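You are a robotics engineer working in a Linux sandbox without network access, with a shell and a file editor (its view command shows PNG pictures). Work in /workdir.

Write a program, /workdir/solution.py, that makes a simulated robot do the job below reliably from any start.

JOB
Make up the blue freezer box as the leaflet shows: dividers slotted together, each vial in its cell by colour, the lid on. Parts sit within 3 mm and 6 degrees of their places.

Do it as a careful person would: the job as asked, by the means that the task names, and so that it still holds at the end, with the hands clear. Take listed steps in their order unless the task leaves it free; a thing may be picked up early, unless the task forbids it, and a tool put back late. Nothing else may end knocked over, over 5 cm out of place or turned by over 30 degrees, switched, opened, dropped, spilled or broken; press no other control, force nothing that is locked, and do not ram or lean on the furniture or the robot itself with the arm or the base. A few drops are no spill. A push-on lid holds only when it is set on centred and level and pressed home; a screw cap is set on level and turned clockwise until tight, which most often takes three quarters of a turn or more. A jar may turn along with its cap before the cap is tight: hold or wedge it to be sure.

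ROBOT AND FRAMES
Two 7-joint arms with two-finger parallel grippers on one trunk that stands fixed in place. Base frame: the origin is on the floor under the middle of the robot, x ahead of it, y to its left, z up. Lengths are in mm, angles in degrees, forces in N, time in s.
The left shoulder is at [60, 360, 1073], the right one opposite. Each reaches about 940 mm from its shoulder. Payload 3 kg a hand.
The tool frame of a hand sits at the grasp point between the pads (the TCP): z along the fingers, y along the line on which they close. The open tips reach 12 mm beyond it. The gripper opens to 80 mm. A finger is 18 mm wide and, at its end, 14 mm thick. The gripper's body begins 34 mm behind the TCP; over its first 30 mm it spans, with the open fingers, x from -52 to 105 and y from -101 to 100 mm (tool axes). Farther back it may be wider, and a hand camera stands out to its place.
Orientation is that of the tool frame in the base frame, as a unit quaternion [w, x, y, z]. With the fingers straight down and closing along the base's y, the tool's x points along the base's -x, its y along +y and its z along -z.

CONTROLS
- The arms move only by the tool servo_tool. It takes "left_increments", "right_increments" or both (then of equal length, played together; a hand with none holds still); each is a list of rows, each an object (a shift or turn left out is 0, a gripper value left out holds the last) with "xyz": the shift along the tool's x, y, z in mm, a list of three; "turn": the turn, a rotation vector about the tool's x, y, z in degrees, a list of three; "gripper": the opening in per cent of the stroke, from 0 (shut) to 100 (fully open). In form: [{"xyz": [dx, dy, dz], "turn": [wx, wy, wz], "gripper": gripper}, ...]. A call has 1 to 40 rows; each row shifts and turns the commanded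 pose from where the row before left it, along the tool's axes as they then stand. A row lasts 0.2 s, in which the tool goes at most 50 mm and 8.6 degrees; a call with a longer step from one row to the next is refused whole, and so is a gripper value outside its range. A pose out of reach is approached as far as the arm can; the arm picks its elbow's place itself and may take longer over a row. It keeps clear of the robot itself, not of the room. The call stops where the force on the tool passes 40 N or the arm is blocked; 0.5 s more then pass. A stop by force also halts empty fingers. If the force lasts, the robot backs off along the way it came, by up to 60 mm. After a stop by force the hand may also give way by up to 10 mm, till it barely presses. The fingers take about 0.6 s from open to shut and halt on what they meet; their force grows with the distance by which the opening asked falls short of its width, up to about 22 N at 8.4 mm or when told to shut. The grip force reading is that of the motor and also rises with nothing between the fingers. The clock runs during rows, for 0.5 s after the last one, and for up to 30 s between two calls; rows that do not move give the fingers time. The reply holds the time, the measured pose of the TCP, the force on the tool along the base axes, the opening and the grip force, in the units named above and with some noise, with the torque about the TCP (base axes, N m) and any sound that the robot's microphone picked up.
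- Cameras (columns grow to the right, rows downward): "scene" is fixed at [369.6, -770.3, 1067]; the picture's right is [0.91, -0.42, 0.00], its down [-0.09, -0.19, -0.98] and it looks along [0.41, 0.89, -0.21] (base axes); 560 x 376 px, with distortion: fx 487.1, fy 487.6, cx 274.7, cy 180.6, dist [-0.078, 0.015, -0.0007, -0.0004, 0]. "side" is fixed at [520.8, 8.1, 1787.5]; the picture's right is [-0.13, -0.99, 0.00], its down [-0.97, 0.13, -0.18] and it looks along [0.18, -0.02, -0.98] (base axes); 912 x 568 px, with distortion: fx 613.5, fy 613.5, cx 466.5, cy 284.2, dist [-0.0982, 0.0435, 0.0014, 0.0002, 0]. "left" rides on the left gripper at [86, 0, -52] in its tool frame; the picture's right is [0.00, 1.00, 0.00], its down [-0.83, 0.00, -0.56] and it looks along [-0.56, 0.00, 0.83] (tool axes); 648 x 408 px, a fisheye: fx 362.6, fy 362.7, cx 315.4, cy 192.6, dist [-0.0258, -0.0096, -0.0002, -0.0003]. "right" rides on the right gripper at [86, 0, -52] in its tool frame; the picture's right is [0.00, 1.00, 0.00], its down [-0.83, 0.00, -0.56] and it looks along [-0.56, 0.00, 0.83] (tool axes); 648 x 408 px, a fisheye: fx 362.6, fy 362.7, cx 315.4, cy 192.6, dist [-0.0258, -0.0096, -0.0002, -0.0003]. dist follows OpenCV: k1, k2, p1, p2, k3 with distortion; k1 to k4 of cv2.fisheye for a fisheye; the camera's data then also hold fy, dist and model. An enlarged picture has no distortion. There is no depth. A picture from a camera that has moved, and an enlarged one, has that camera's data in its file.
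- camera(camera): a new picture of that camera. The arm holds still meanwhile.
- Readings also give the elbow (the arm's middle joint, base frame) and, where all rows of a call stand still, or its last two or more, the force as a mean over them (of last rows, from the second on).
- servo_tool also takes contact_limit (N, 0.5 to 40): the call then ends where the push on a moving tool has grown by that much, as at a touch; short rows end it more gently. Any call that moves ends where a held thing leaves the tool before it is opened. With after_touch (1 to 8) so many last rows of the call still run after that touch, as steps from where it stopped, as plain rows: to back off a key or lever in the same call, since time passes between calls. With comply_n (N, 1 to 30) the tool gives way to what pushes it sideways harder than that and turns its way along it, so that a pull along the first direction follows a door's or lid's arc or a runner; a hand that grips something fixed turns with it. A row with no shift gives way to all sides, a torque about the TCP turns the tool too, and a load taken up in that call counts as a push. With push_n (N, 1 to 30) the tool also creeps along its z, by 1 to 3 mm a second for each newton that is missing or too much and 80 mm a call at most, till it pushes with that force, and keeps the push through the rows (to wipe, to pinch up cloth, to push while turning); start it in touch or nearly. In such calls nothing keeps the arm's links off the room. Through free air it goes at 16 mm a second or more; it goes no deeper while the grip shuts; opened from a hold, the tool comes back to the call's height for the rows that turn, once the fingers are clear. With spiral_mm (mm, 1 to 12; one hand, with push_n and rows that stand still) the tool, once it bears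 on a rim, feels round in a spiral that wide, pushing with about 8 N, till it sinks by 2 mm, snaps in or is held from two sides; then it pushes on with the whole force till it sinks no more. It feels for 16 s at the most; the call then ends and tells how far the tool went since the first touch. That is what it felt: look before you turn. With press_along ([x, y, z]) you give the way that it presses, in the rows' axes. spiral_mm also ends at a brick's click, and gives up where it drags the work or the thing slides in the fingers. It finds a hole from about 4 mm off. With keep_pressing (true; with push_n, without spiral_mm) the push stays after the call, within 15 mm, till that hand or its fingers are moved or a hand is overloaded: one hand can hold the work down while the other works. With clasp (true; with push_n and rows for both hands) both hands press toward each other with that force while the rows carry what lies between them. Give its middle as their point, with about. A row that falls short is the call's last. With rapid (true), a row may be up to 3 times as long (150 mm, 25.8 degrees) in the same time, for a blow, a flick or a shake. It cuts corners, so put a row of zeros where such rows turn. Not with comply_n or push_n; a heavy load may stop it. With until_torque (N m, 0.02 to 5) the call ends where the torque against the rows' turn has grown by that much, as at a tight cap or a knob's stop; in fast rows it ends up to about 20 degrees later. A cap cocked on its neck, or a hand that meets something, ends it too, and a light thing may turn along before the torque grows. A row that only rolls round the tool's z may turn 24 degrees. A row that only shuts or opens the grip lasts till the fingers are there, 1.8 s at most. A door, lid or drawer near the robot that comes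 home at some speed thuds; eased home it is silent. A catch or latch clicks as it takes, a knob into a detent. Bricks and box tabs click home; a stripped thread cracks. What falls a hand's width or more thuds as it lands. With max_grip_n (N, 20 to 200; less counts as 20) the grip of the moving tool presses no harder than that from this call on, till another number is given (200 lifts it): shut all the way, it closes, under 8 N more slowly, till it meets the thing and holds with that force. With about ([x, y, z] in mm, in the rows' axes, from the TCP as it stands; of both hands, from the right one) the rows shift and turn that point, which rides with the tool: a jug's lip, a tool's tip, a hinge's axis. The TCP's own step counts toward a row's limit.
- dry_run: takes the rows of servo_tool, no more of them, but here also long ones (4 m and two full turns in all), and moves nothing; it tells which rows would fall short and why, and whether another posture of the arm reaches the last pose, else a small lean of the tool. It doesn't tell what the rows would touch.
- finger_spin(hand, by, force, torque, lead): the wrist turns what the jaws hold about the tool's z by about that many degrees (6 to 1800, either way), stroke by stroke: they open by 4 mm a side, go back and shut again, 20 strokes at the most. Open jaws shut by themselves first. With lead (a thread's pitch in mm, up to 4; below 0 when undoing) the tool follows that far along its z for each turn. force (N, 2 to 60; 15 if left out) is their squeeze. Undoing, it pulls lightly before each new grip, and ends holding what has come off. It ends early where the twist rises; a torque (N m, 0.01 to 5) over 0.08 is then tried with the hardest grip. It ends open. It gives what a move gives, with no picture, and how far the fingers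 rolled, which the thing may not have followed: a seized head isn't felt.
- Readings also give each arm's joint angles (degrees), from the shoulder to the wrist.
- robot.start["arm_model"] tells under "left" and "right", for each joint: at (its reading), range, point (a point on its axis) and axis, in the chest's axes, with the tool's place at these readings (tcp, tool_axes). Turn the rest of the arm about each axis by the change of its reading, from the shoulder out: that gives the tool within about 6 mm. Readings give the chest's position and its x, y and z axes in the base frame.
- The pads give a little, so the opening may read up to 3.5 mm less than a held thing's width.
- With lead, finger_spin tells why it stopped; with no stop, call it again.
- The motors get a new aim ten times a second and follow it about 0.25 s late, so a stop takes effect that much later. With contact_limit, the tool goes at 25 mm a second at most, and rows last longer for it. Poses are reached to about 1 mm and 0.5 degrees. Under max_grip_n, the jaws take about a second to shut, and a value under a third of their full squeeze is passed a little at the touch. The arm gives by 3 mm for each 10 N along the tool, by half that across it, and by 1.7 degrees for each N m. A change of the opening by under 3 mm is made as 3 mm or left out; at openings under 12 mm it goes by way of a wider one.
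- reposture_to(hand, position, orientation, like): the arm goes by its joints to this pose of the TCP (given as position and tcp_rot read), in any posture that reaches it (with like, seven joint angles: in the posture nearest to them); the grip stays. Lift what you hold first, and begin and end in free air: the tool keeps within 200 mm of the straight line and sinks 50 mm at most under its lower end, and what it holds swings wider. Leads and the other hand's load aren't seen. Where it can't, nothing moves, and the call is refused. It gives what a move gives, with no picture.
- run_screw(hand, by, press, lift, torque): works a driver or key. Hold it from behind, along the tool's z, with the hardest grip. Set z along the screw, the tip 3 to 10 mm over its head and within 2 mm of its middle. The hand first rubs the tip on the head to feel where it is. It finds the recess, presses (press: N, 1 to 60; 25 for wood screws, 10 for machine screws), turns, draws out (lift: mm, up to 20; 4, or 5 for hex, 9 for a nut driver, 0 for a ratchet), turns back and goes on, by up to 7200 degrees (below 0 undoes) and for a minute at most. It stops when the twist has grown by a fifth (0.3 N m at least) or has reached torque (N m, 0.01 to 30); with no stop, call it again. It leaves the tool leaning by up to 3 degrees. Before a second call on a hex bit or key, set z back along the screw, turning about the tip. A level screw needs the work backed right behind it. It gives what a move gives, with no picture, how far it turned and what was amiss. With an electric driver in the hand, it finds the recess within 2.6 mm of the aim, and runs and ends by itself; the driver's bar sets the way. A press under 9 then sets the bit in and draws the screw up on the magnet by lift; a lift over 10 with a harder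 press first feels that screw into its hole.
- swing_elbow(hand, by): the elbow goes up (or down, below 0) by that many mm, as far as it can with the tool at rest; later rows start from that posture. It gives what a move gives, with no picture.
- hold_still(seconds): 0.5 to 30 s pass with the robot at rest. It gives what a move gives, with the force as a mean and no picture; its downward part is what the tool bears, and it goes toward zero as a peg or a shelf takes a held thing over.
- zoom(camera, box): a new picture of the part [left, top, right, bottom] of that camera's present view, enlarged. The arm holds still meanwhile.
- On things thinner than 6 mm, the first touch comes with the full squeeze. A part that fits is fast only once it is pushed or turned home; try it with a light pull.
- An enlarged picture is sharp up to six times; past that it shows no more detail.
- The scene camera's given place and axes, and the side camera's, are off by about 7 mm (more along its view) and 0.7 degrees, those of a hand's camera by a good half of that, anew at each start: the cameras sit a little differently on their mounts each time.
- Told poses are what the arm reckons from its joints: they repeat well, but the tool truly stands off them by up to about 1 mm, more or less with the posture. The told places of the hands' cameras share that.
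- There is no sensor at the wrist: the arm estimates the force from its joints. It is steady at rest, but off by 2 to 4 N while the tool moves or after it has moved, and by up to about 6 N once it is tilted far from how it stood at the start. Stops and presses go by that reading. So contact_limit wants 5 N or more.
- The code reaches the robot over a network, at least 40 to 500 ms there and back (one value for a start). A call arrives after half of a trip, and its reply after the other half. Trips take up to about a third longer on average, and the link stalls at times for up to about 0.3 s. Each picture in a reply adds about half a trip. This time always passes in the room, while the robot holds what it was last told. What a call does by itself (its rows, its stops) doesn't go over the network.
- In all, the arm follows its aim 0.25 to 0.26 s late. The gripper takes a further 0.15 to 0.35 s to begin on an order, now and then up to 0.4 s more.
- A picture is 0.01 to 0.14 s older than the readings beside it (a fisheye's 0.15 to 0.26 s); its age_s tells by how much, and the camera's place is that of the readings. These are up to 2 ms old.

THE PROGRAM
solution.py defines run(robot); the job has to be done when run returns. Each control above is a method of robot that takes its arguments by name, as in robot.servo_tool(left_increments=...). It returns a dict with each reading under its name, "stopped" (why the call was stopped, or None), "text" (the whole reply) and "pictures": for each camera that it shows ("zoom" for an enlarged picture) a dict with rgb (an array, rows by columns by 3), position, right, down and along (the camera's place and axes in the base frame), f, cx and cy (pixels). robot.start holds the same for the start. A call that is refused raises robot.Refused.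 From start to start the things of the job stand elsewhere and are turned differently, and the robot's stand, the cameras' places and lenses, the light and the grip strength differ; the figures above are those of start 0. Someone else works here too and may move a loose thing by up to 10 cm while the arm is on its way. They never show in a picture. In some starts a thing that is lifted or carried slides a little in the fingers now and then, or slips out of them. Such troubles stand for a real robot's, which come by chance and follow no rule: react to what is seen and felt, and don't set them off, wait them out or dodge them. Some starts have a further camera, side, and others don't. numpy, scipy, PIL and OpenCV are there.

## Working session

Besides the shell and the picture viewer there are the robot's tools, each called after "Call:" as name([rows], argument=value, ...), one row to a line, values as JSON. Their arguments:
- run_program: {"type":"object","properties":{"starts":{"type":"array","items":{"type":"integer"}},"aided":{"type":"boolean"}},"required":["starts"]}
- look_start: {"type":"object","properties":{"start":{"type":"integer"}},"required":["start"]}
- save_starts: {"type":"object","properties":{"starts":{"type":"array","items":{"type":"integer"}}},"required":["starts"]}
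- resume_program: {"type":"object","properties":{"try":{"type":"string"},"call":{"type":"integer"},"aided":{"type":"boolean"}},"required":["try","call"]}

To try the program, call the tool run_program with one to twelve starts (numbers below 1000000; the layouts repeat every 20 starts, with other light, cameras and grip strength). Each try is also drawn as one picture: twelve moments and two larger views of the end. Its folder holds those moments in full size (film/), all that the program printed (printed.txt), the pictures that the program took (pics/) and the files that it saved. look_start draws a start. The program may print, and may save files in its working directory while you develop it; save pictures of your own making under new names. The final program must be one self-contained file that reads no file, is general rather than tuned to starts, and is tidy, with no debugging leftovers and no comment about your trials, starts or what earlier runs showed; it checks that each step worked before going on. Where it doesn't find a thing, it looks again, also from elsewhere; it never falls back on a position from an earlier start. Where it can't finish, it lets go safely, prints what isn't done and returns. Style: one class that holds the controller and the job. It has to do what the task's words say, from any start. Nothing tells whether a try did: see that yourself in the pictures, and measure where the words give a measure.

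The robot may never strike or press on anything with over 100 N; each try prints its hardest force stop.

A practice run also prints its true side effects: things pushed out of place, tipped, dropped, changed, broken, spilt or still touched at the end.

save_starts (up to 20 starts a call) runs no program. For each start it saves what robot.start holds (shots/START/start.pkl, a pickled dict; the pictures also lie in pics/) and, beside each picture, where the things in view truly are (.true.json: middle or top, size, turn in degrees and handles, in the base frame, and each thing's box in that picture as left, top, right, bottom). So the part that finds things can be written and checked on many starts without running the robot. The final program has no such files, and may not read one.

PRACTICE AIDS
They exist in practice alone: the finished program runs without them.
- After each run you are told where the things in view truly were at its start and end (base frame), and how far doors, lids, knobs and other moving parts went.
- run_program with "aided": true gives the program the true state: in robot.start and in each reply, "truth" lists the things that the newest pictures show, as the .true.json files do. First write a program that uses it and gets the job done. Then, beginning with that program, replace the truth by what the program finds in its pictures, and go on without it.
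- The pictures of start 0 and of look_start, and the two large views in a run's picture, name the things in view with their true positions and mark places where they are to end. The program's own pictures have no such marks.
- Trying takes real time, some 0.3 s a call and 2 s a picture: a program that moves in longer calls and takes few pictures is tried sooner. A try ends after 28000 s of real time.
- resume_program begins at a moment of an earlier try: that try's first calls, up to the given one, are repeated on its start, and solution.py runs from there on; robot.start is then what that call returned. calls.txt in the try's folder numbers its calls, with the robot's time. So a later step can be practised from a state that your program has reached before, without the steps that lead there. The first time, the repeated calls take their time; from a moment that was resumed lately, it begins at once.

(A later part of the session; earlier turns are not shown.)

```bash
cd /workdir; cat src/a_core.py
```

```text
"""Make up the blue freezer box: long dividers, short dividers, vials, lid.

Every part has a small edge model that is fitted to the pictures of the hand
cameras. Over the box, the carrying hand and the free hand both look at the
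part and the box, so each part is aimed by where it truly hangs in the fingers.
Lengths are in mm, angles in degrees; a pose is a 4 x 4 matrix in the base frame.
"""
import collections
import functools
import itertools
import math
from types import SimpleNamespace

import cv2
import numpy as np
from numpy.linalg import inv, norm
from scipy.optimize import least_squares
from scipy.spatial.transform import Rotation

HANDS = ("left", "right")
OTHER = {"left": "right", "right": "left"}


# ---------------------------------------------------------------- frames

def frame(position=(0, 0, 0), turn=(0, 0, 0)):
    pose = np.eye(4)
    pose[:3, :3] = cv2.Rodrigues(np.radians(np.asarray(turn, float)))[0]
    pose[:3, 3] = position
    return pose


def spin(angle):
    return frame(turn=(0, 0, angle))


def raised(pose, height):
    return frame((0, 0, height)) @ pose


def moved(pose, points):
    return np.asarray(points, float) @ pose[:3, :3].T + pose[:3, 3]


def turn_of(pose):
    return Rotation.from_matrix(pose[:3, :3]).as_rotvec(degrees=True)


def share_of(step, share):
    return frame(step[:3, 3] * share, turn_of(step) * share)


def yaw_of(pose):
    return math.degrees(math.atan2(pose[1, 0], pose[0, 0]))


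def lean_of(pose):
    return math.degrees(math.acos(np.clip(pose[2, 2], -1, 1)))


def level(pose):
    return frame(pose[:3, 3], (0, 0, yaw_of(pose)))


def along(axis, position):
    """A pose whose z is the axis and whose y is level."""
    lean = math.degrees(math.atan2(math.hypot(axis[0], axis[1]), axis[2]))
    heading = math.degrees(math.atan2(axis[1], axis[0]))
    return frame(position, (0, 0, heading)) @ frame(turn=(0, lean, 0))


# ---------------------------------------------------------------- the kit
# A thing's x is its length, its z is up and its origin lies in its underside
# (the box's on its inner floor).

PITCH = 22.5
BOX_FLOOR = 22.0
BOX_SHOULDER = 16.0
BOX_RIM = 30.0
BOARD_TOP = 10.0
DIVIDER_HEIGHT = 40.0
DIVIDER_THICKNESS = 2.5
VIAL_HEIGHT = 62.0
VIAL_RADIUS = 8.0
CAP_HEIGHT = 14.0
CAP_RADIUS = 8.65
LID_HEIGHT = 52.0
HANDLE_TOP = 66.0

# The leaflet's view from above, as cells to the right of and beyond the middle one.
PATTERN = {(0, 0): "green", (-1, 1): "red", (1, 1): "purple", (-2, 0): "yellow",
           (2, 0): "yellow", (-1, -1): "purple", (1, -1): "red"}
HOLDERS = (("long divider", 0, 32), ("long divider", 0, 70),
           ("short divider", 45, -50), ("short divider", -45, -50),
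           ("short divider", 45, -10), ("short divider", -45, -10))
HUES = {"red": (-30, 15), "yellow": (34, 72), "green": (118, 185),
        "purple": (241, 305), "blue": (202, 237)}


def pieces(lines, longest=9.0):
    """Cuts lines into short pieces, as an array n x 2 x 3."""
    out = []
    for start, end in np.asarray(lines, float):
        marks = np.linspace(start, end, 1 + math.ceil(norm(end - start) / longest))
        out += zip(marks[:-1], marks[1:])
    return np.array(out).reshape(-1, 2, 3)


def outline(half_x, half_y, z, x=0, y=0, corner=3):
    a, b = half_x - corner, half_y - corner
    return ([[(x - a, y + s * half_y, z), (x + a, y + s * half_y, z)] for s in (-1, 1)]
            + [[(x + s * half_x, y - b, z), (x + s * half_x, y + b, z)] for s in (-1, 1)])


def uprights(half_x, half_y, low, high):
    return [[(x, y, low), (x, y, high)] for x in (-half_x, half_x) for y in (-half_y, half_y)]


def cuboid(half_x, half_y, low, high, x=0, y=0):
    return [(x - half_x, y - half_y, low), (x + half_x, y + half_y, high)]


def shape(lines, solids, middle, rough=(), clear=(), longest=9.0):
    """Rough lines serve the search only; clear solids hide nothing."""
    every = np.array(list(solids) + list(clear), float)
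    return SimpleNamespace(
        edges=pieces(lines, longest), rough=pieces(rough), middle=np.array([0, 0, middle], float),
        opaque=np.array(solids, float), solids=every,
        corners=np.array(list(itertools.product(*zip(every[:, 0].min(0), every[:, 1].max(0))))))


def divider_shape(half, slots, slots_up):
    def z(height):
        return height if slots_up else DIVIDER_HEIGHT - height

    thick = DIVIDER_THICKNESS / 2
    ends = [-half] + [s + side for s in slots for side in (-1.65, 1.65)] + [half]
    flat = [((-half + 2, z(0)), (half - 2, z(0)))]
    solids = [cuboid(half, thick, *sorted((z(0), z(19.5))))]
    for left, right in zip(ends[::2], ends[1::2]):
        flat.append(((left + 2, z(40)), (right - 2, z(40))))
        flat += [((x, z(2 if abs(x) == half else 21)), (x, z(36.5))) for x in (left, right)]
        solids.append(cuboid((right - left) / 2, thick, *sorted((z(19.5), z(40))),
                             (left + right) / 2))
    lines = [[(x, y, height) for x, height in line] for line in flat for y in (-thick, thick)]
    return shape(lines, solids, 30)


def kit_shapes():
    walls = ([cuboid(58.25, 1.1, 0, BOX_RIM, 0, y) for y in (-34.65, 34.65)]
             + [cuboid(1.1, 35.75, 0, BOX_RIM, x, 0) for x in (-57.15, 57.15)])
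    holders = [(60 if kind == "long divider" else 37.5, 6, x, y) for kind, x, y in HOLDERS]
    return {
        "box": shape(
            outline(58.25, 35.75, BOX_RIM) + outline(56.05, 33.55, BOX_RIM)
            + outline(55.25, 32.75, BOX_RIM - 0.8) + outline(61.5, 39, BOX_SHOULDER - 0.2),
            walls + [cuboid(61.5, 39, 0, BOX_SHOULDER - 0.2), cuboid(75.75, 55.6, -BOX_FLOOR, 6)],
            BOX_RIM, rough=outline(75.75, 55.6, 6) + outline(62, 39.5, 6)),
        "long divider": divider_shape(54.7, PITCH * np.arange(-1.5, 2), True),
        "short divider": divider_shape(32.2, PITCH * np.arange(-0.5, 1), False),
        "vial": shape([], [cuboid(7.5, 7.5, 0, VIAL_HEIGHT)], VIAL_HEIGHT - CAP_HEIGHT / 2),
        "lid": shape(
            outline(61.5, 39, LID_HEIGHT) + outline(61.5, 39, 0) + uprights(61.5, 39, 3, 49)
            + 2 * (outline(21.6, 5.6, HANDLE_TOP - 0.4, corner=1.5)
                   + outline(21.6, 5.6, LID_HEIGHT + 0.4, corner=1.5)
                   + uprights(21.6, 5.6, LID_HEIGHT + 2, HANDLE_TOP - 2)),
            [cuboid(21.6, 5.6, LID_HEIGHT, HANDLE_TOP - 0.4)], 59,
            clear=[cuboid(61.5, 39, 0, LID_HEIGHT)]),
        "divider board": shape(
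            outline(95, 90, BOARD_TOP)
            + [line for a, b, x, y in holders for line in outline(a, b, 22, x, y)],
            [cuboid(95, 90, 0, BOARD_TOP)] + [cuboid(a, b, 0, 22, x, y) for a, b, x, y in holders],
            BOARD_TOP, longest=15),
        "vial board": shape(
            outline(85, 100, BOARD_TOP) + outline(76, 33, 30, 0, -47),
            [cuboid(85, 100, 0, BOARD_TOP), cuboid(76, 33, 0, 30, 0, -47)], BOARD_TOP, longest=15),
        "leaflet": shape(outline(210, 148.5, 0), [cuboid(210, 148.5, -10, 0)], 0, longest=25),
    }


SHAPES = kit_shapes()
DIVIDERS = ("long divider", "short divider")
PARTS = DIVIDERS + ("vial", "lid")


def thing(kind, pose, colour=None):
    return SimpleNamespace(kind=kind, pose=pose, colour=colour, shape=SHAPES[kind])


def without(items, *apart):
    return [item for item in items if all(item is not other for other in apart)]


def name_of(item):
    return f"{item.colour} vial" if item.kind == "vial" else item.kind


def twins_of(kind):
    """The turns after which a part looks the same."""
    return [spin(angle) for angle in range(0, 360, 15 if kind == "vial" else 180)]


def middle_of(item):
    return moved(item.pose, item.shape.middle)


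def vial_edges(eye):
    """The outline of a vial as it shows from a point in its own frame."""
    heading, away = math.atan2(eye[1], eye[0]), math.hypot(eye[0], eye[1])
    neck = VIAL_HEIGHT - CAP_HEIGHT

    def point(radius, angle, z):
        return radius * math.cos(heading + angle), radius * math.sin(heading + angle), z

    lines = []
    for radius, low, high in ((VIAL_RADIUS, 1.5, neck), (CAP_RADIUS, neck, VIAL_HEIGHT)):
        side = math.acos(min(1.0, radius / away))
        top = high - 1
        if high == neck and eye[2] > neck:
            top -= 3.5 * (eye[2] - neck) / away
        if top > low + 3:
            lines += [[point(radius, s * side, low + 1), point(radius, s * side, top)]
                      for s in (-1, 1)]
    for radius, z, whole in ((VIAL_RADIUS, 0, eye[2] < 0), (CAP_RADIUS, neck, False),
                             (CAP_RADIUS, VIAL_HEIGHT, eye[2] > VIAL_HEIGHT)):
        if z == 0 and away < 0.25 * eye[2]:
            continue
        angles = np.radians(np.arange(-180, 181, 30) if whole else np.arange(-75, 76, 30))
        lines += [[point(1.02 * radius, a, z), point(1.02 * radius, b, z)]
                  for a, b in zip(angles[:-1], angles[1:])]
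    return pieces(lines, 7.0)


# ---------------------------------------------------------------- the hand
# In the tool frame.

STROKE = 80.0
PLAY = 10.0
FINGERS_DOWN = frame(turn=(0, 180, 0))
PAD_CORNERS = [(-9, 0, 9), (-6, 0, 12), (6, 0, 12), (9, 0, 9)]
CAMERA = frame((86, 0, -52), (0, -34.2, 0)) @ spin(90)


def finger_solids(opening):
    parts = ((9, 0, 14, -5.5, 9), (6, 0, 14, 9, 12), (9.5, 8, 18, -9, -5.5),
             (10, 10, 21.5, -15, -9), (11, 10, 25.5, -36, -15))
    return [cuboid(x, (outer - inner) / 2, low, high, 0, s * (opening + inner + outer) / 2)
            for x, inner, outer, low, high in parts for s in (-1, 1)]


PALM_SOLIDS = [cuboid(17, 101, -40, -34), cuboid(23, 101, -128, -40), cuboid(44, 44, -210, -105),
               cuboid(12, 17, -84, -46, -42), cuboid(5, 16, -85, -49, 93),
               cuboid(12, 16, -78, -58, 93), cuboid(19, 16, -73, -65, 92),
               cuboid(25, 6, -100, -72, 50)]
HAND_BALLS = np.array([(0, y, z, 36) for y in (-75, -25, 25, 75) for z in (-60, -103)]
                      + [(0, y, -12, 24) for y in (-42, -14, 14, 42)]
                      + [(85, 0, -68, 30), (-35, 0, -65, 30), (45, 0, -88, 22), (0, 0, -150, 50)])
LINK_RADIUS = 62.0
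FOREARM_BULGE = (40, 55, 60)


def surface_points(solids, spacing):
    points = []
    for low, high in np.asarray(solids, float):
        axes = [np.linspace(a, b, 1 + math.ceil((b - a) / spacing)) for a, b in zip(low, high)]
        grid = np.stack(np.meshgrid(*axes), -1).reshape(-1, 3)
        points.append(grid[((grid == low) | (grid == high)).any(1)])
    return np.vstack(points)


PALM_POINTS = surface_points(PALM_SOLIDS, 11.0)
SHUT_FINGER_POINTS = surface_points(finger_solids(0.01), 4.0)


@functools.cache
def hand_points(*openings):
    return np.vstack([PALM_POINTS] + [SHUT_FINGER_POINTS + np.sign(SHUT_FINGER_POINTS)
                                      * (0, opening / 2, 0) for opening in openings])


def hand_solids(opening):
    return np.array(finger_solids(opening) + PALM_SOLIDS)


def beyond(over):
    return (norm(np.maximum(over, 0), axis=-1) + np.minimum(over.max(-1), 0)).min(1)


def outside(points, solids):
    return beyond(np.maximum(solids[:, 0] - points[:, None], points[:, None] - solids[:, 1]))


def distances(points, item):
    """How far each point lies outside of the thing; below zero inside."""
    local = moved(inv(item.pose), points)
    if item.kind != "vial":
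        return outside(local, item.shape.solids)
    return beyond(np.stack([np.hypot(local[:, 0], local[:, 1]) - CAP_RADIUS,
                            np.abs(local[:, 2] - VIAL_HEIGHT / 2) - VIAL_HEIGHT / 2], -1)[:, None])


def clearance(points, things, bench, radii=0.0, enough=15.0):
    """The least distance from balls at the points to the things and the bench, up to enough."""
    radii = np.broadcast_to(radii, len(points))
    least, reach = min(enough, (points[:, 2] - radii).min() - bench), enough + radii.max()
    for item in things:
        corners = moved(item.pose, item.shape.corners)
        near = ((points > corners.min(0) - reach) & (points < corners.max(0) + reach)).all(1)
        if near.any():
            least = min(least, (distances(points[near], item) - radii[near]).min())
    return least


def grasp_at(place, depth, tilt, width, cost, pinch=False, askew=0):
    """A hold whose pads, tilted in their plane, reach that deep below the place's x-y plane.

    For more reach the pads may come askew: they turn the part to themselves as they shut.
    """
    tool = frame(turn=(0, tilt, 0)) @ FINGERS_DOWN
    tips = -moved(tool, PAD_CORNERS)[:, 2].min()
    return SimpleNamespace(pose=place @ raised(tool, tips - depth), width=width, pinch=pinch,
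                           askew=frame(turn=(askew, 0, 0)), cost=cost + abs(tilt) / 60 + abs(askew))


def divider_grasps(kind):
    """By its faces from any edge, or, to take it up when it lies flat, pinched by two edges."""
    half = SHAPES[kind].solids[0, 1, 0]
    tabs = PITCH * np.arange(-(half // PITCH), half // PITCH + 1)
    tops = [(frame((x, 0, DIVIDER_HEIGHT)), abs(x) / 15) for x in tabs]
    rims = tops + [(frame((x, 0, 0), (0, 180, 0)), 5 + abs(x) / 15) for x in tabs]
    rims += [(frame((s * half, 0, DIVIDER_HEIGHT / 2), (0, s * 90, 0)), 5) for s in (-1, 1)]
    spans = [(x, DIVIDER_HEIGHT / 2, 0, DIVIDER_HEIGHT) for x in tabs]
    spans += [(0, z, 90, 2 * half) for z in (10, 20, 30) if 2 * half + PLAY < STROKE]
    return ([grasp_at(rim, 12, tilt, DIVIDER_THICKNESS, cost)
             for rim, cost in rims for tilt in range(-60, 61, 15)]
            + [grasp_at(rim, 12, tilt, DIVIDER_THICKNESS, cost, askew=askew)
               for rim, cost in tops for tilt in range(-30, 31, 15) for askew in (-8, -4, 4, 8)]
            + [grasp_at(frame((x, 0, z), (90, 0, 0)) @ spin(turn + flip), DIVIDER_THICKNESS / 2,
                        tilt, width, 7 + abs(tilt) / 8, pinch=True)
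               for x, z, turn, width in spans for flip in (0, 180)
               for tilt in (-24, -12, 0, 12, 24)])


def vial_grasps():
    """Round the cap from above, or from one side, so that the pads clear what it lies on."""
    cap = frame(SHAPES["vial"].middle)
    return ([grasp_at(cap, 7.5, tilt, 2 * CAP_RADIUS, 0) for tilt in range(-45, 46, 15)]
            + [grasp_at(frame((0, 0, z), (0, s * 90, 0)), 5.2, -s * tilt, 2 * radius, cost)
               for z, radius, cost in ((cap[2, 3], CAP_RADIUS, 1), (35, VIAL_RADIUS, 2),
                                       (18, VIAL_RADIUS, 3))
               for s in (-1, 1) for tilt in (-15, 0, 15, 30, 37.5, 45, 52.5, 60)])


def lid_grasps():
    return [grasp_at(frame((0, 0, HANDLE_TOP), (0, 0, turn)), 12.5, tilt, width, cost)
            for turn, width, cost in ((0, 12, 0), (90, 44, 1)) for tilt in range(-60, 61, 15)]


def usable(kind, grasps):
    return sorted((grasp for grasp in grasps
                   if distances(moved(grasp.pose, PALM_POINTS), thing(kind, np.eye(4))).min() > 4),
                  key=lambda grasp: grasp.cost)


GRASPS = {kind: usable(kind, grasps) for kind, grasps in zip(
    PARTS, [*map(divider_grasps, DIVIDERS), vial_grasps(), lid_grasps()])}
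< truncated lines 367-486 >
... to where most of its edges meet image edges."""
    scans = []
    for view in views:
        edges = visible_edges(view, item, others, rough=True)
        if len(edges):
            gain = slopes(view, item, edges) * spread
            reach = min(90.0, 3 + 1.2 * np.percentile(norm(gain, axis=(1, 2)), 80))
            found = scan(view, moved(item.pose, edges), reach)
            scans.append((np.einsum("ni,nik->nk", found.normal, gain), found.strength))
    if not scans:
        return
    swing = np.maximum(np.sqrt((np.vstack([gain for gain, _ in scans]) ** 2).mean(0)), 0.5)
    random = np.random.default_rng(0)
    steps = np.vstack([np.zeros(6), random.normal(0, 0.5, (12000, 6))])
    for blur, keep in ((max(2.0, swing.max() / 8), 60), (max(1.5, swing.max() / 16), 25),
                       (1.3, 10), (0.9, 5), (0.9, 1)):
        score = -0.01 * (steps ** 2).sum(1)
        count = sum(len(gain) for gain, _ in scans)
        for gain, strength in scans:
            wide, width = strength.copy(), strength.shape[1]
            for k in range(1, min(width, int(5 * blur))):
                fade = math.exp(-0.5 * (0.5 * k / blur) ** 2)
                wide[:, k:] = np.maximum(wide[:, k:], fade * strength[:, :-k])
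                wide[:, :-k] = np.maximum(wide[:, :-k], fade * strength[:, k:])
            wide[:, [0, -1]] = 0
            index = np.clip(np.rint(2 * steps @ gain.T).astype(int) + width // 2, 0, width - 1)
            score += wide[np.arange(len(gain)), index].sum(1) / count
        best = steps[np.argsort(-score)[:keep]]
        jitter = random.normal(0, 1, (4000 // keep, keep, 6)) * np.minimum(0.7 * blur / swing, 0.4)
        steps = np.vstack([best, (best + jitter * random.random((4000 // keep, keep, 1)))
                           .reshape(-1, 6)])
    item.pose = nudged(item, best[0] * spread)


def match(view, item, others, reach):
    """The image edge that lies nearest to each visible piece."""
    edges = visible_edges(view, item, others)
    if not len(edges):
        return None
    found = scan(view, moved(item.pose, edges), reach)
    pick = (found.strength * np.exp(-2 * (found.offsets / reach) ** 2)).argmax(1)
    rows = np.arange(len(edges))
    offset = found.exact[rows, pick].clip(-reach, reach)
    pixels = project(view, moved(item.pose, edges.mean(1))) + found.normal * offset[:, None]
    return SimpleNamespace(view=view, edges=edges, normal=found.normal, offset=offset,
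                           pixels=pixels, strength=found.strength[rows, pick])


def fit(views, item, things, spread):
    """Fits the thing's pose to the views and tells the share of its edges that show there.

    The spread is how far it may be off along and about its own axes.
    """
    spread = np.asarray(spread, float)
    others = without(things, item)
    start = item.pose
    search(views, item, others, spread)
    search(views, item, others, np.minimum(spread, 0.5 + spread / 4))
    for reach in (3, 2, 2, 2):
        matches = [m for m in (match(view, item, others, reach) for view in views) if m]
        if not matches:
            return 0.0
        gain = np.vstack([np.einsum("ni,nik->nk", m.normal, slopes(m.view, item, m.edges))
                          for m in matches])
        offset = np.concatenate([m.offset for m in matches])
        strength = np.concatenate([m.strength for m in matches])
        gone = inv(start) @ item.pose
        gone = np.r_[moved(gone, item.shape.middle) - item.shape.middle, turn_of(gone)]
        step, hold = np.zeros(6), (2 / spread) ** 2
        for _ in range(4):
            weight = strength / (1 + ((offset - gain @ step) / 0.7) ** 2)
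            step = np.linalg.solve(gain.T * weight @ gain + np.diag(hold),
                                   gain.T @ (weight * offset) - hold * gone)
        item.pose = nudged(item, step)
    agree = np.minimum(2 * strength, 1) * np.exp(-0.5 * (offset - gain @ step) ** 2)
    return agree.sum() / max(len(agree), 12)


def solve_mount(matches, box):
    """The box's pose and the camera's seat on the hand that explain all matches best."""
    def poses(guess):
        return level(box) @ frame(guess[:3], (0, 0, guess[3])), frame(guess[4:7], guess[7:])

    def errors(guess):
        pose, mount = poses(guess)
        out = [guess[4:] / (3, 3, 8, 0.5, 0.5, 0.5)]
        for m in matches:
            remount(m.view, mount)
            miss = ((project(m.view, moved(pose, m.edges.mean(1))) - m.pixels) * m.normal).sum(1)
            out.append(0.25 * m.strength * miss)
        return np.concatenate(out)

    return poses(least_squares(errors, np.zeros(10), loss="soft_l1", f_scale=0.5).x)


def has_hue(hue, colour):
    low, high = HUES[colour]
    return (hue - low) % 360 < high - low


def colour_mask(rgb, colour):
    hue, saturation, value = cv2.split(cv2.cvtColor(
        cv2.GaussianBlur(rgb, (0, 0), 0.8).astype(np.float32) / 255, cv2.COLOR_RGB2HSV))
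    strong = (saturation > 0.66) & (value > 0.1)
    if colour != "blue":
        strong |= saturation * value > 0.38
    return strong & has_hue(hue, colour)


def tinted(views, item, others):
    """Whether a vial's cap or the lid's handle has its colour in a view that sees it."""
    point, votes = middle_of(item)[None], []
    for view in views:
        pixel = project(view, point)
        if inside(view, pixel)[0] and not hidden(view, point, others)[0]:
            grid = np.mgrid[-1:1:7j, -1:1:7j].T * 4 * view.focal / norm(point - view.pose[:3, 3])
            hue, saturation, _ = cv2.split(cv2.cvtColor(
                sample(view.rgb, pixel + grid).astype(np.float32) / 255, cv2.COLOR_RGB2HSV))
            votes.append((has_hue(hue, item.colour) & (saturation > 0.35)).mean() > 0.3)
    return any(votes) or not votes


def blobs(view, colour):
    """Patches of a colour, each with its outline, its ray and its solid angle."""
    mask = cv2.morphologyEx(colour_mask(view.rgb, colour).astype(np.uint8), cv2.MORPH_OPEN,
                            np.ones((3, 3), np.uint8))
    out = []
    for contour in cv2.findContours(mask, cv2.RETR_EXTERNAL, cv2.CHAIN_APPROX_NONE)[0]:
        moments = cv2.moments(cv2.convexHull(contour))
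        if moments["m00"] >= 12:
            centre = np.array([moments["m10"], moments["m01"]]) / moments["m00"]
            ray, right, below = rays(view, centre + np.array([(0, 0), (1, 0), (0, 1)]))
            area = (moments["m00"] + len(contour) / 2) * norm(np.cross(right - ray, below - ray))
            out.append(SimpleNamespace(view=view, contour=contour[:, 0], ray=ray, area=area))
    return out


def spots(views, colour, areas, miss):
    """Places where patches of a colour and of a size in square mm agree between views."""
    patches = [patch for view in views for patch in blobs(view, colour)]

    def crossing(group):
        across = [np.eye(3) - np.outer(p.ray, p.ray) for p in group]
        return np.linalg.solve(sum(across) + 1e-9 * np.eye(3),
                               sum(a @ p.view.pose[:3, 3] for a, p in zip(across, group)))

    def error(patch, point):
        way = point - patch.view.pose[:3, 3]
        sized = way @ patch.ray > 0 and areas[0] < patch.area * (way @ way) < areas[1]
        return norm(np.cross(way, patch.ray)) if sized else np.inf

    found = []
    for pair in itertools.combinations(patches, 2):
        if pair[0].view is pair[1].view or pair[0].ray @ pair[1].ray > 0.99:
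            continue
        point = crossing(pair)
        if max(error(patch, point) for patch in pair) < miss:
            nearest = [min((p for p in patches if p.view is view), default=None,
                           key=lambda p: error(p, point)) for view in views]
            group = [p for p in nearest if p and error(p, point) < 1.5 * miss]
            point = crossing(group)
            found.append(SimpleNamespace(point=point, patches=group, rank=sum(
                max(0.0, 1 - error(p, point) / (3 * miss)) for p in group)))
    return sorted(found, key=lambda spot: -spot.rank)


def distinct(found):
    """Drops the spots that rest on patches which better spots have used."""
    used, out = set(), []
    for spot in found:
        if sum(id(patch) not in used for patch in spot.patches) >= 2:
            used.update(map(id, spot.patches))
            out.append(spot)
    return out


def long_way(spot):
    """The heading of the longer side of a spot's outline seen from above."""
    sides = []
    for patch in spot.patches:
        flat = on_plane(patch.view, patch.contour, spot.point[2])[:, :2].astype(np.float32)
        _, (width, height), angle = cv2.minAreaRect(flat)
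        sides.append(np.exp(2j * math.radians(angle if width > height else angle + 90)))
    return math.degrees(np.angle(sum(sides))) / 2


def warmth(rgb):
    return (rgb[..., 0] - rgb[..., 2]) / (rgb[..., 0] + rgb[..., 2] + 40) / 0.08


def whiteness(rgb):
    white = rgb.min(-1) / np.percentile(rgb.min(-1), 97)
    return np.maximum(white, 0.75) / 0.1


def face_guesses(views, half, feature, start, reach, count):
    """Poses of a rectangle that has more of the feature than its margin all round.

    They lie within the reach of the start, as shifts in x and y and a turn about the vertical.
    """
    rim = pieces(outline(*half, 0), max(half) / 3).mean(1)
    outward = np.sign(rim) * (np.abs(rim) > np.r_[half, 1] - 1e-6)
    bands = np.stack([rim + outward * side * min(half) * share
                      for side in (-1, 1) for share in (0.05, 0.16)]) @ start[:3, :3].T
    maps = [feature(cv2.GaussianBlur(view.rgb.astype(np.float32), (0, 0), 1.2)) for view in views]

    def score(trials):
        flat = (bands[..., 0] + 1j * bands[..., 1]) * np.exp(
            1j * np.radians(trials[:, 2]))[:, None, None] + (trials @ (1, 1j, 0))[:, None, None]
        points = np.stack(np.broadcast_arrays(flat.real, flat.imag, bands[..., 2]), -1)
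        total = 0
        for view, values in zip(views, maps):
            pixels = project(view, points + start[:3, 3])
            column, row = np.moveaxis(np.rint(pixels).clip(0, view.size - 1).astype(int), -1, 0)
            value = values[row, column]
            total += ((value[:, :2] - value[:, 2:]).clip(-1, 1).mean(1)
                      * inside(view, pixels).all(1)).mean(1)
        return total

    random = np.random.default_rng(0)
    trials, step = random.uniform(-1, 1, (16000, 3)) * reach, np.array([0.1, 0.1, 6]) * (*half, 1)
    for keep in (200, 100, 100):
        scores = np.concatenate([score(part) for part in np.array_split(trials, 8)])
        trials = best = trials[np.argsort(-scores)[:keep]]
        trials = np.vstack([best] + [best + random.normal(0, step, best.shape) for _ in range(12)])
        step = step / 2
    guesses = []
    for trial in best:
        if all(norm((trial - other) / (0.3 * min(half), 0.3 * min(half), 20)) > 1
               for other in guesses):
            guesses.append(trial)
    return [frame(start[:3, 3] + (x, y, 0), (0, 0, turn)) @ frame(turn=turn_of(start))
            for x, y, turn in guesses[:count]]


# ---------------------------------------------------------------- the arm

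def make_arm(model, chest):
    axes = np.array(model["axis"], float)
    tool = np.eye(4)
    u, _, vt = np.linalg.svd(np.array(model["tool_axes"]).T)
    tool[:3, :3], tool[:3, 3] = u @ vt, model["tcp"]
    return SimpleNamespace(
        at=np.array(model["at"]), limits=np.array(model["range"]), chest=chest, tool=tool,
        points=np.array(model["point"], float), axes=axes / norm(axes, axis=1, keepdims=True))


def forward(arm, joints):
    """The tool's pose and each joint's point and axis."""
    pose, points, axes = arm.chest, [], []
    for point, axis, angle in zip(arm.points, arm.axes, joints - arm.at):
        points.append(moved(pose, point))
        axes.append(pose[:3, :3] @ axis)
        link = frame(turn=axis * angle)
        link[:3, 3] = point - link[:3, :3] @ point
        pose = pose @ link
    return pose @ arm.tool, np.array(points), np.array(axes)


def stretch(arm, tool):
    """About how far the wrist is from the shoulder at this pose of the tool."""
    way = moved(arm.chest, arm.points[0]) - (tool[:3, 3] - 207 * tool[:3, 2])
    lengthwise = way @ tool[:3, 2]
    return math.hypot(lengthwise, norm(way - lengthwise * tool[:3, 2]) - 88)


def inverse(arm, tool):
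    """Joint angles with the elbow up and room to each limit, or None."""
    way = tool[:3, 3] - moved(arm.chest, arm.points[0])
    heading = math.degrees(math.atan2(way[1], way[0])) * arm.axes[0, 2]
    rest = np.array([heading, 20, 0, 110, 0, 50, 0.0])
    pull = np.array([0.3, 0.05, 1, 0.05, 0.3, 0.05, 0]) ** 2
    low, high = arm.limits[:, 0] + 8, arm.limits[:, 1] - 8
    low[3] = 36
    joints = rest.copy()
    pose, _, axes = forward(arm, joints)
    joints[6] = math.degrees(math.atan2(np.cross(pose[:3, 1], tool[:3, 1]) @ axes[6],
                                        pose[:3, 1] @ tool[:3, 1]))
    for count in range(45):
        pose, points, axes = forward(arm, joints)
        error = np.r_[(tool[:3, 3] - pose[:3, 3]) / 300,
                      cv2.Rodrigues(tool[:3, :3] @ pose[:3, :3].T)[0].ravel()]
        if count > 14 and norm(error) < 5e-4:
            middle = arm.limits[6].mean()
            joints[6] = (joints[6] - middle + 180) % 360 - 180 + middle
            return joints if low[6] < joints[6] < high[6] else None
        gain = np.vstack([np.cross(axes, pose[:3, 3] - points).T / 300, axes.T])
        weight = pull * (0.02 if count < 14 else 0)
        step = np.linalg.solve(gain.T @ gain + np.diag(weight + 5e-4),
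                               gain.T @ error + weight * np.radians(rest - joints))
        joints += np.degrees(step) * min(1, 0.4 / (np.abs(step).max() + 1e-9))
        joints[:6] = joints[:6].clip(low[:6], high[:6])
    return None


def arm_balls(arm, joints):
    """The centres and radii of balls that wrap the arm and the hand."""
    tool, points, axes = forward(arm, joints)
    forearm = np.linspace(points[3], points[4], 7)
    links = np.vstack([np.linspace(points[0], points[3], 4), forearm,
                       forearm[-3:] - np.outer(FOREARM_BULGE, axes[5]),
                       np.linspace(points[4], points[6], 3)])
    return (np.vstack([links, moved(tool, HAND_BALLS[:, :3])]),
            np.r_[np.full(len(links), LINK_RADIUS), HAND_BALLS[:, 3]])


def links_of(balls):
    centres, radii = balls
    return centres[radii == LINK_RADIUS], radii[radii == LINK_RADIUS]


def gap_between(one, other):
    return (norm(one[0][:, None] - other[0], axis=-1) - one[1][:, None] - other[1]).min()


def aiming(target, distance, heading, slant, roll=0):
    """The tool pose whose camera looks at the target, slant degrees off straight down."""
    tool = (spin(heading) @ frame(turn=(0, 34.2 - slant, 0)) @ FINGERS_DOWN
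            @ frame(turn=roll * CAMERA[:3, 2]))
    camera = tool @ CAMERA
    return frame(target - distance * camera[:3, 2] - camera[:3, 3]) @ tool
```

```bash
cd /workdir; sed -n 365,490p src/a_core.py
```

```text
GRASPS = {kind: usable(kind, grasps) for kind, grasps in zip(
    PARTS, [*map(divider_grasps, DIVIDERS), vial_grasps(), lid_grasps()])}


# ---------------------------------------------------------------- pictures

def make_view(picture):
    told = np.eye(4)
    u, _, vt = np.linalg.svd(np.array([picture["right"], picture["down"], picture["along"]]).T)
    told[:3, :3], told[:3, 3] = u @ vt, picture["position"]
    rgb = np.ascontiguousarray(picture["rgb"][..., :3])
    return SimpleNamespace(
        rgb=rgb, told=told, pose=told, hands=[],
        tones=cv2.GaussianBlur(np.sqrt(rgb.astype(np.float32) + 8), (0, 0), 0.7),
        focal=np.array([picture["f"], picture.get("fy", picture["f"])]),
        centre=np.array([picture["cx"], picture["cy"]]), size=np.array(rgb.shape[1::-1]),
        fisheye=picture["dist"] if picture.get("model") == "fisheye" else None)


def remount(view, mount):
    """Corrects a hand's view for how its camera truly sits."""
    view.pose = view.camera @ mount @ inv(view.camera) @ view.told


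def fisheye_gain(view, angle):
    return 1 + sum(k * angle ** (2 * n + 2) for n, k in enumerate(view.fisheye))


def project(view, points):
    local = (np.asarray(points, float) - view.pose[:3, 3]) @ view.pose[:3, :3]
    if view.fisheye is None:
        scale = 1 / np.maximum(local[..., 2], 1.0)
    else:
        off = np.hypot(local[..., 0], local[..., 1]) + 1e-9
        angle = np.minimum(np.arctan2(off, local[..., 2]), 1.5)
        scale = angle * fisheye_gain(view, angle) / off
    return view.centre + view.focal * local[..., :2] * scale[..., None]


def rays(view, pixels):
    flat = (np.asarray(pixels, float) - view.centre) / view.focal
    off = norm(flat, axis=-1, keepdims=True) + 1e-9
    angle = np.arctan(off)
    if view.fisheye is not None:
        for _ in range(8):
            angle = off / fisheye_gain(view, angle)
    return np.concatenate([flat / off * np.sin(angle), np.cos(angle)], -1) @ view.pose[:3, :3].T


def on_plane(view, pixels, height):
    way = rays(view, pixels)
    return view.pose[:3, 3] + way * (height - view.pose[2, 3]) / np.minimum(way[..., 2:], -0.05)


def inside(view, pixels, margin=2):
    return ((pixels >= margin) & (pixels < view.size - margin)).all(-1)


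def sample(image, pixels):
    grid = pixels.reshape(-1, pixels.shape[-2], 2).astype(np.float32)
    out = cv2.remap(image, grid[..., 0], grid[..., 1], cv2.INTER_CUBIC,
                    borderMode=cv2.BORDER_REPLICATE)
    return out.reshape(pixels.shape[:-1] + image.shape[2:])


def hidden(view, points, things):
    """Which points have a thing or a hand between them and the camera."""
    out = np.zeros(len(points), bool)
    for pose, solids in [(item.pose, item.shape.opaque) for item in things] + view.hands:
        back = inv(pose)
        start = moved(back, points)[:, None]
        way = moved(back, view.pose[:3, 3]) - start + 1e-9
        way *= 1 - 25 / norm(way, axis=-1, keepdims=True)
        a, b = (solids[:, 0] + 0.12 - start) / way, (solids[:, 1] - 0.12 - start) / way
        enter, leave = np.minimum(a, b).max(-1), np.maximum(a, b).min(-1)
        out |= ((enter < leave) & (leave > 0) & (enter < 1)).any(1)
    return out


def visible_edges(view, item, others, rough=False):
    if item.kind == "vial":
        edges = vial_edges(moved(inv(item.pose), view.pose[:3, 3]))
    else:
        edges = np.vstack([item.shape.edges, item.shape.rough]) if rough else item.shape.edges
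        others = others + [item]
    ends = moved(item.pose, edges)
    pixels = project(view, ends)
    keep = inside(view, pixels).all(1) & (norm(pixels[:, 1] - pixels[:, 0], axis=1) > 2)
    return edges[keep & ~hidden(view, ends.reshape(-1, 3), others).reshape(-1, 2).any(1)]


def scan(view, ends, reach):
    """Looks across each piece for image edges, up to reach pixels to both sides."""
    shares = np.linspace(0.06, 0.94, 8)[:, None]
    line = project(view, ends[:, :1] + (ends[:, 1:] - ends[:, :1]) * shares)
    normal = (line[:, -1] - line[:, 0])[:, ::-1] * (-1, 1)
    normal /= norm(normal, axis=1, keepdims=True) + 1e-9
    offsets = 0.5 * np.arange(-2 * math.ceil(reach) - 2, 2 * math.ceil(reach) + 3)
    tones = sample(view.tones, line[:, :, None] + normal[:, None, None] * offsets[:, None]).mean(1)
    slope = norm(tones[:, 2:] - tones[:, :-2], axis=-1)
    before, at, after = slope[:, :-2], slope[:, 1:-1], slope[:, 2:]
    strength = np.where((at > before) & (at >= after), at ** 2 / (at ** 2 + 0.3 ** 2), 0)
    strength *= 0.7 + 0.3 * np.minimum(at / 2, 1)
    exact = offsets[2:-2] + 0.25 * (before - after) / np.minimum(before - 2 * at + after, -1e-6)
    return SimpleNamespace(normal=normal, offsets=offsets[2:-2], exact=exact, strength=strength)


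def nudged(item, step):
    middle = item.shape.middle
    return item.pose @ frame(middle + step[:3], step[3:]) @ frame(-middle)


def slopes(view, item, edges):
    """Pixels that each piece moves for a unit step of the thing, as an array n x 2 x 6."""
    points = edges.mean(1)
    here = project(view, moved(item.pose, points))
    return np.stack([project(view, moved(nudged(item, step), points)) - here
                     for step in 0.1 * np.eye(6)], -1) / 0.1


def search(views, item, others, spread):
    """Shifts the thing, within the spread, to where most of its edges meet image edges."""
    scans = []
    for view in views:
        edges = visible_edges(view, item, others, rough=True)
        if len(edges):
```

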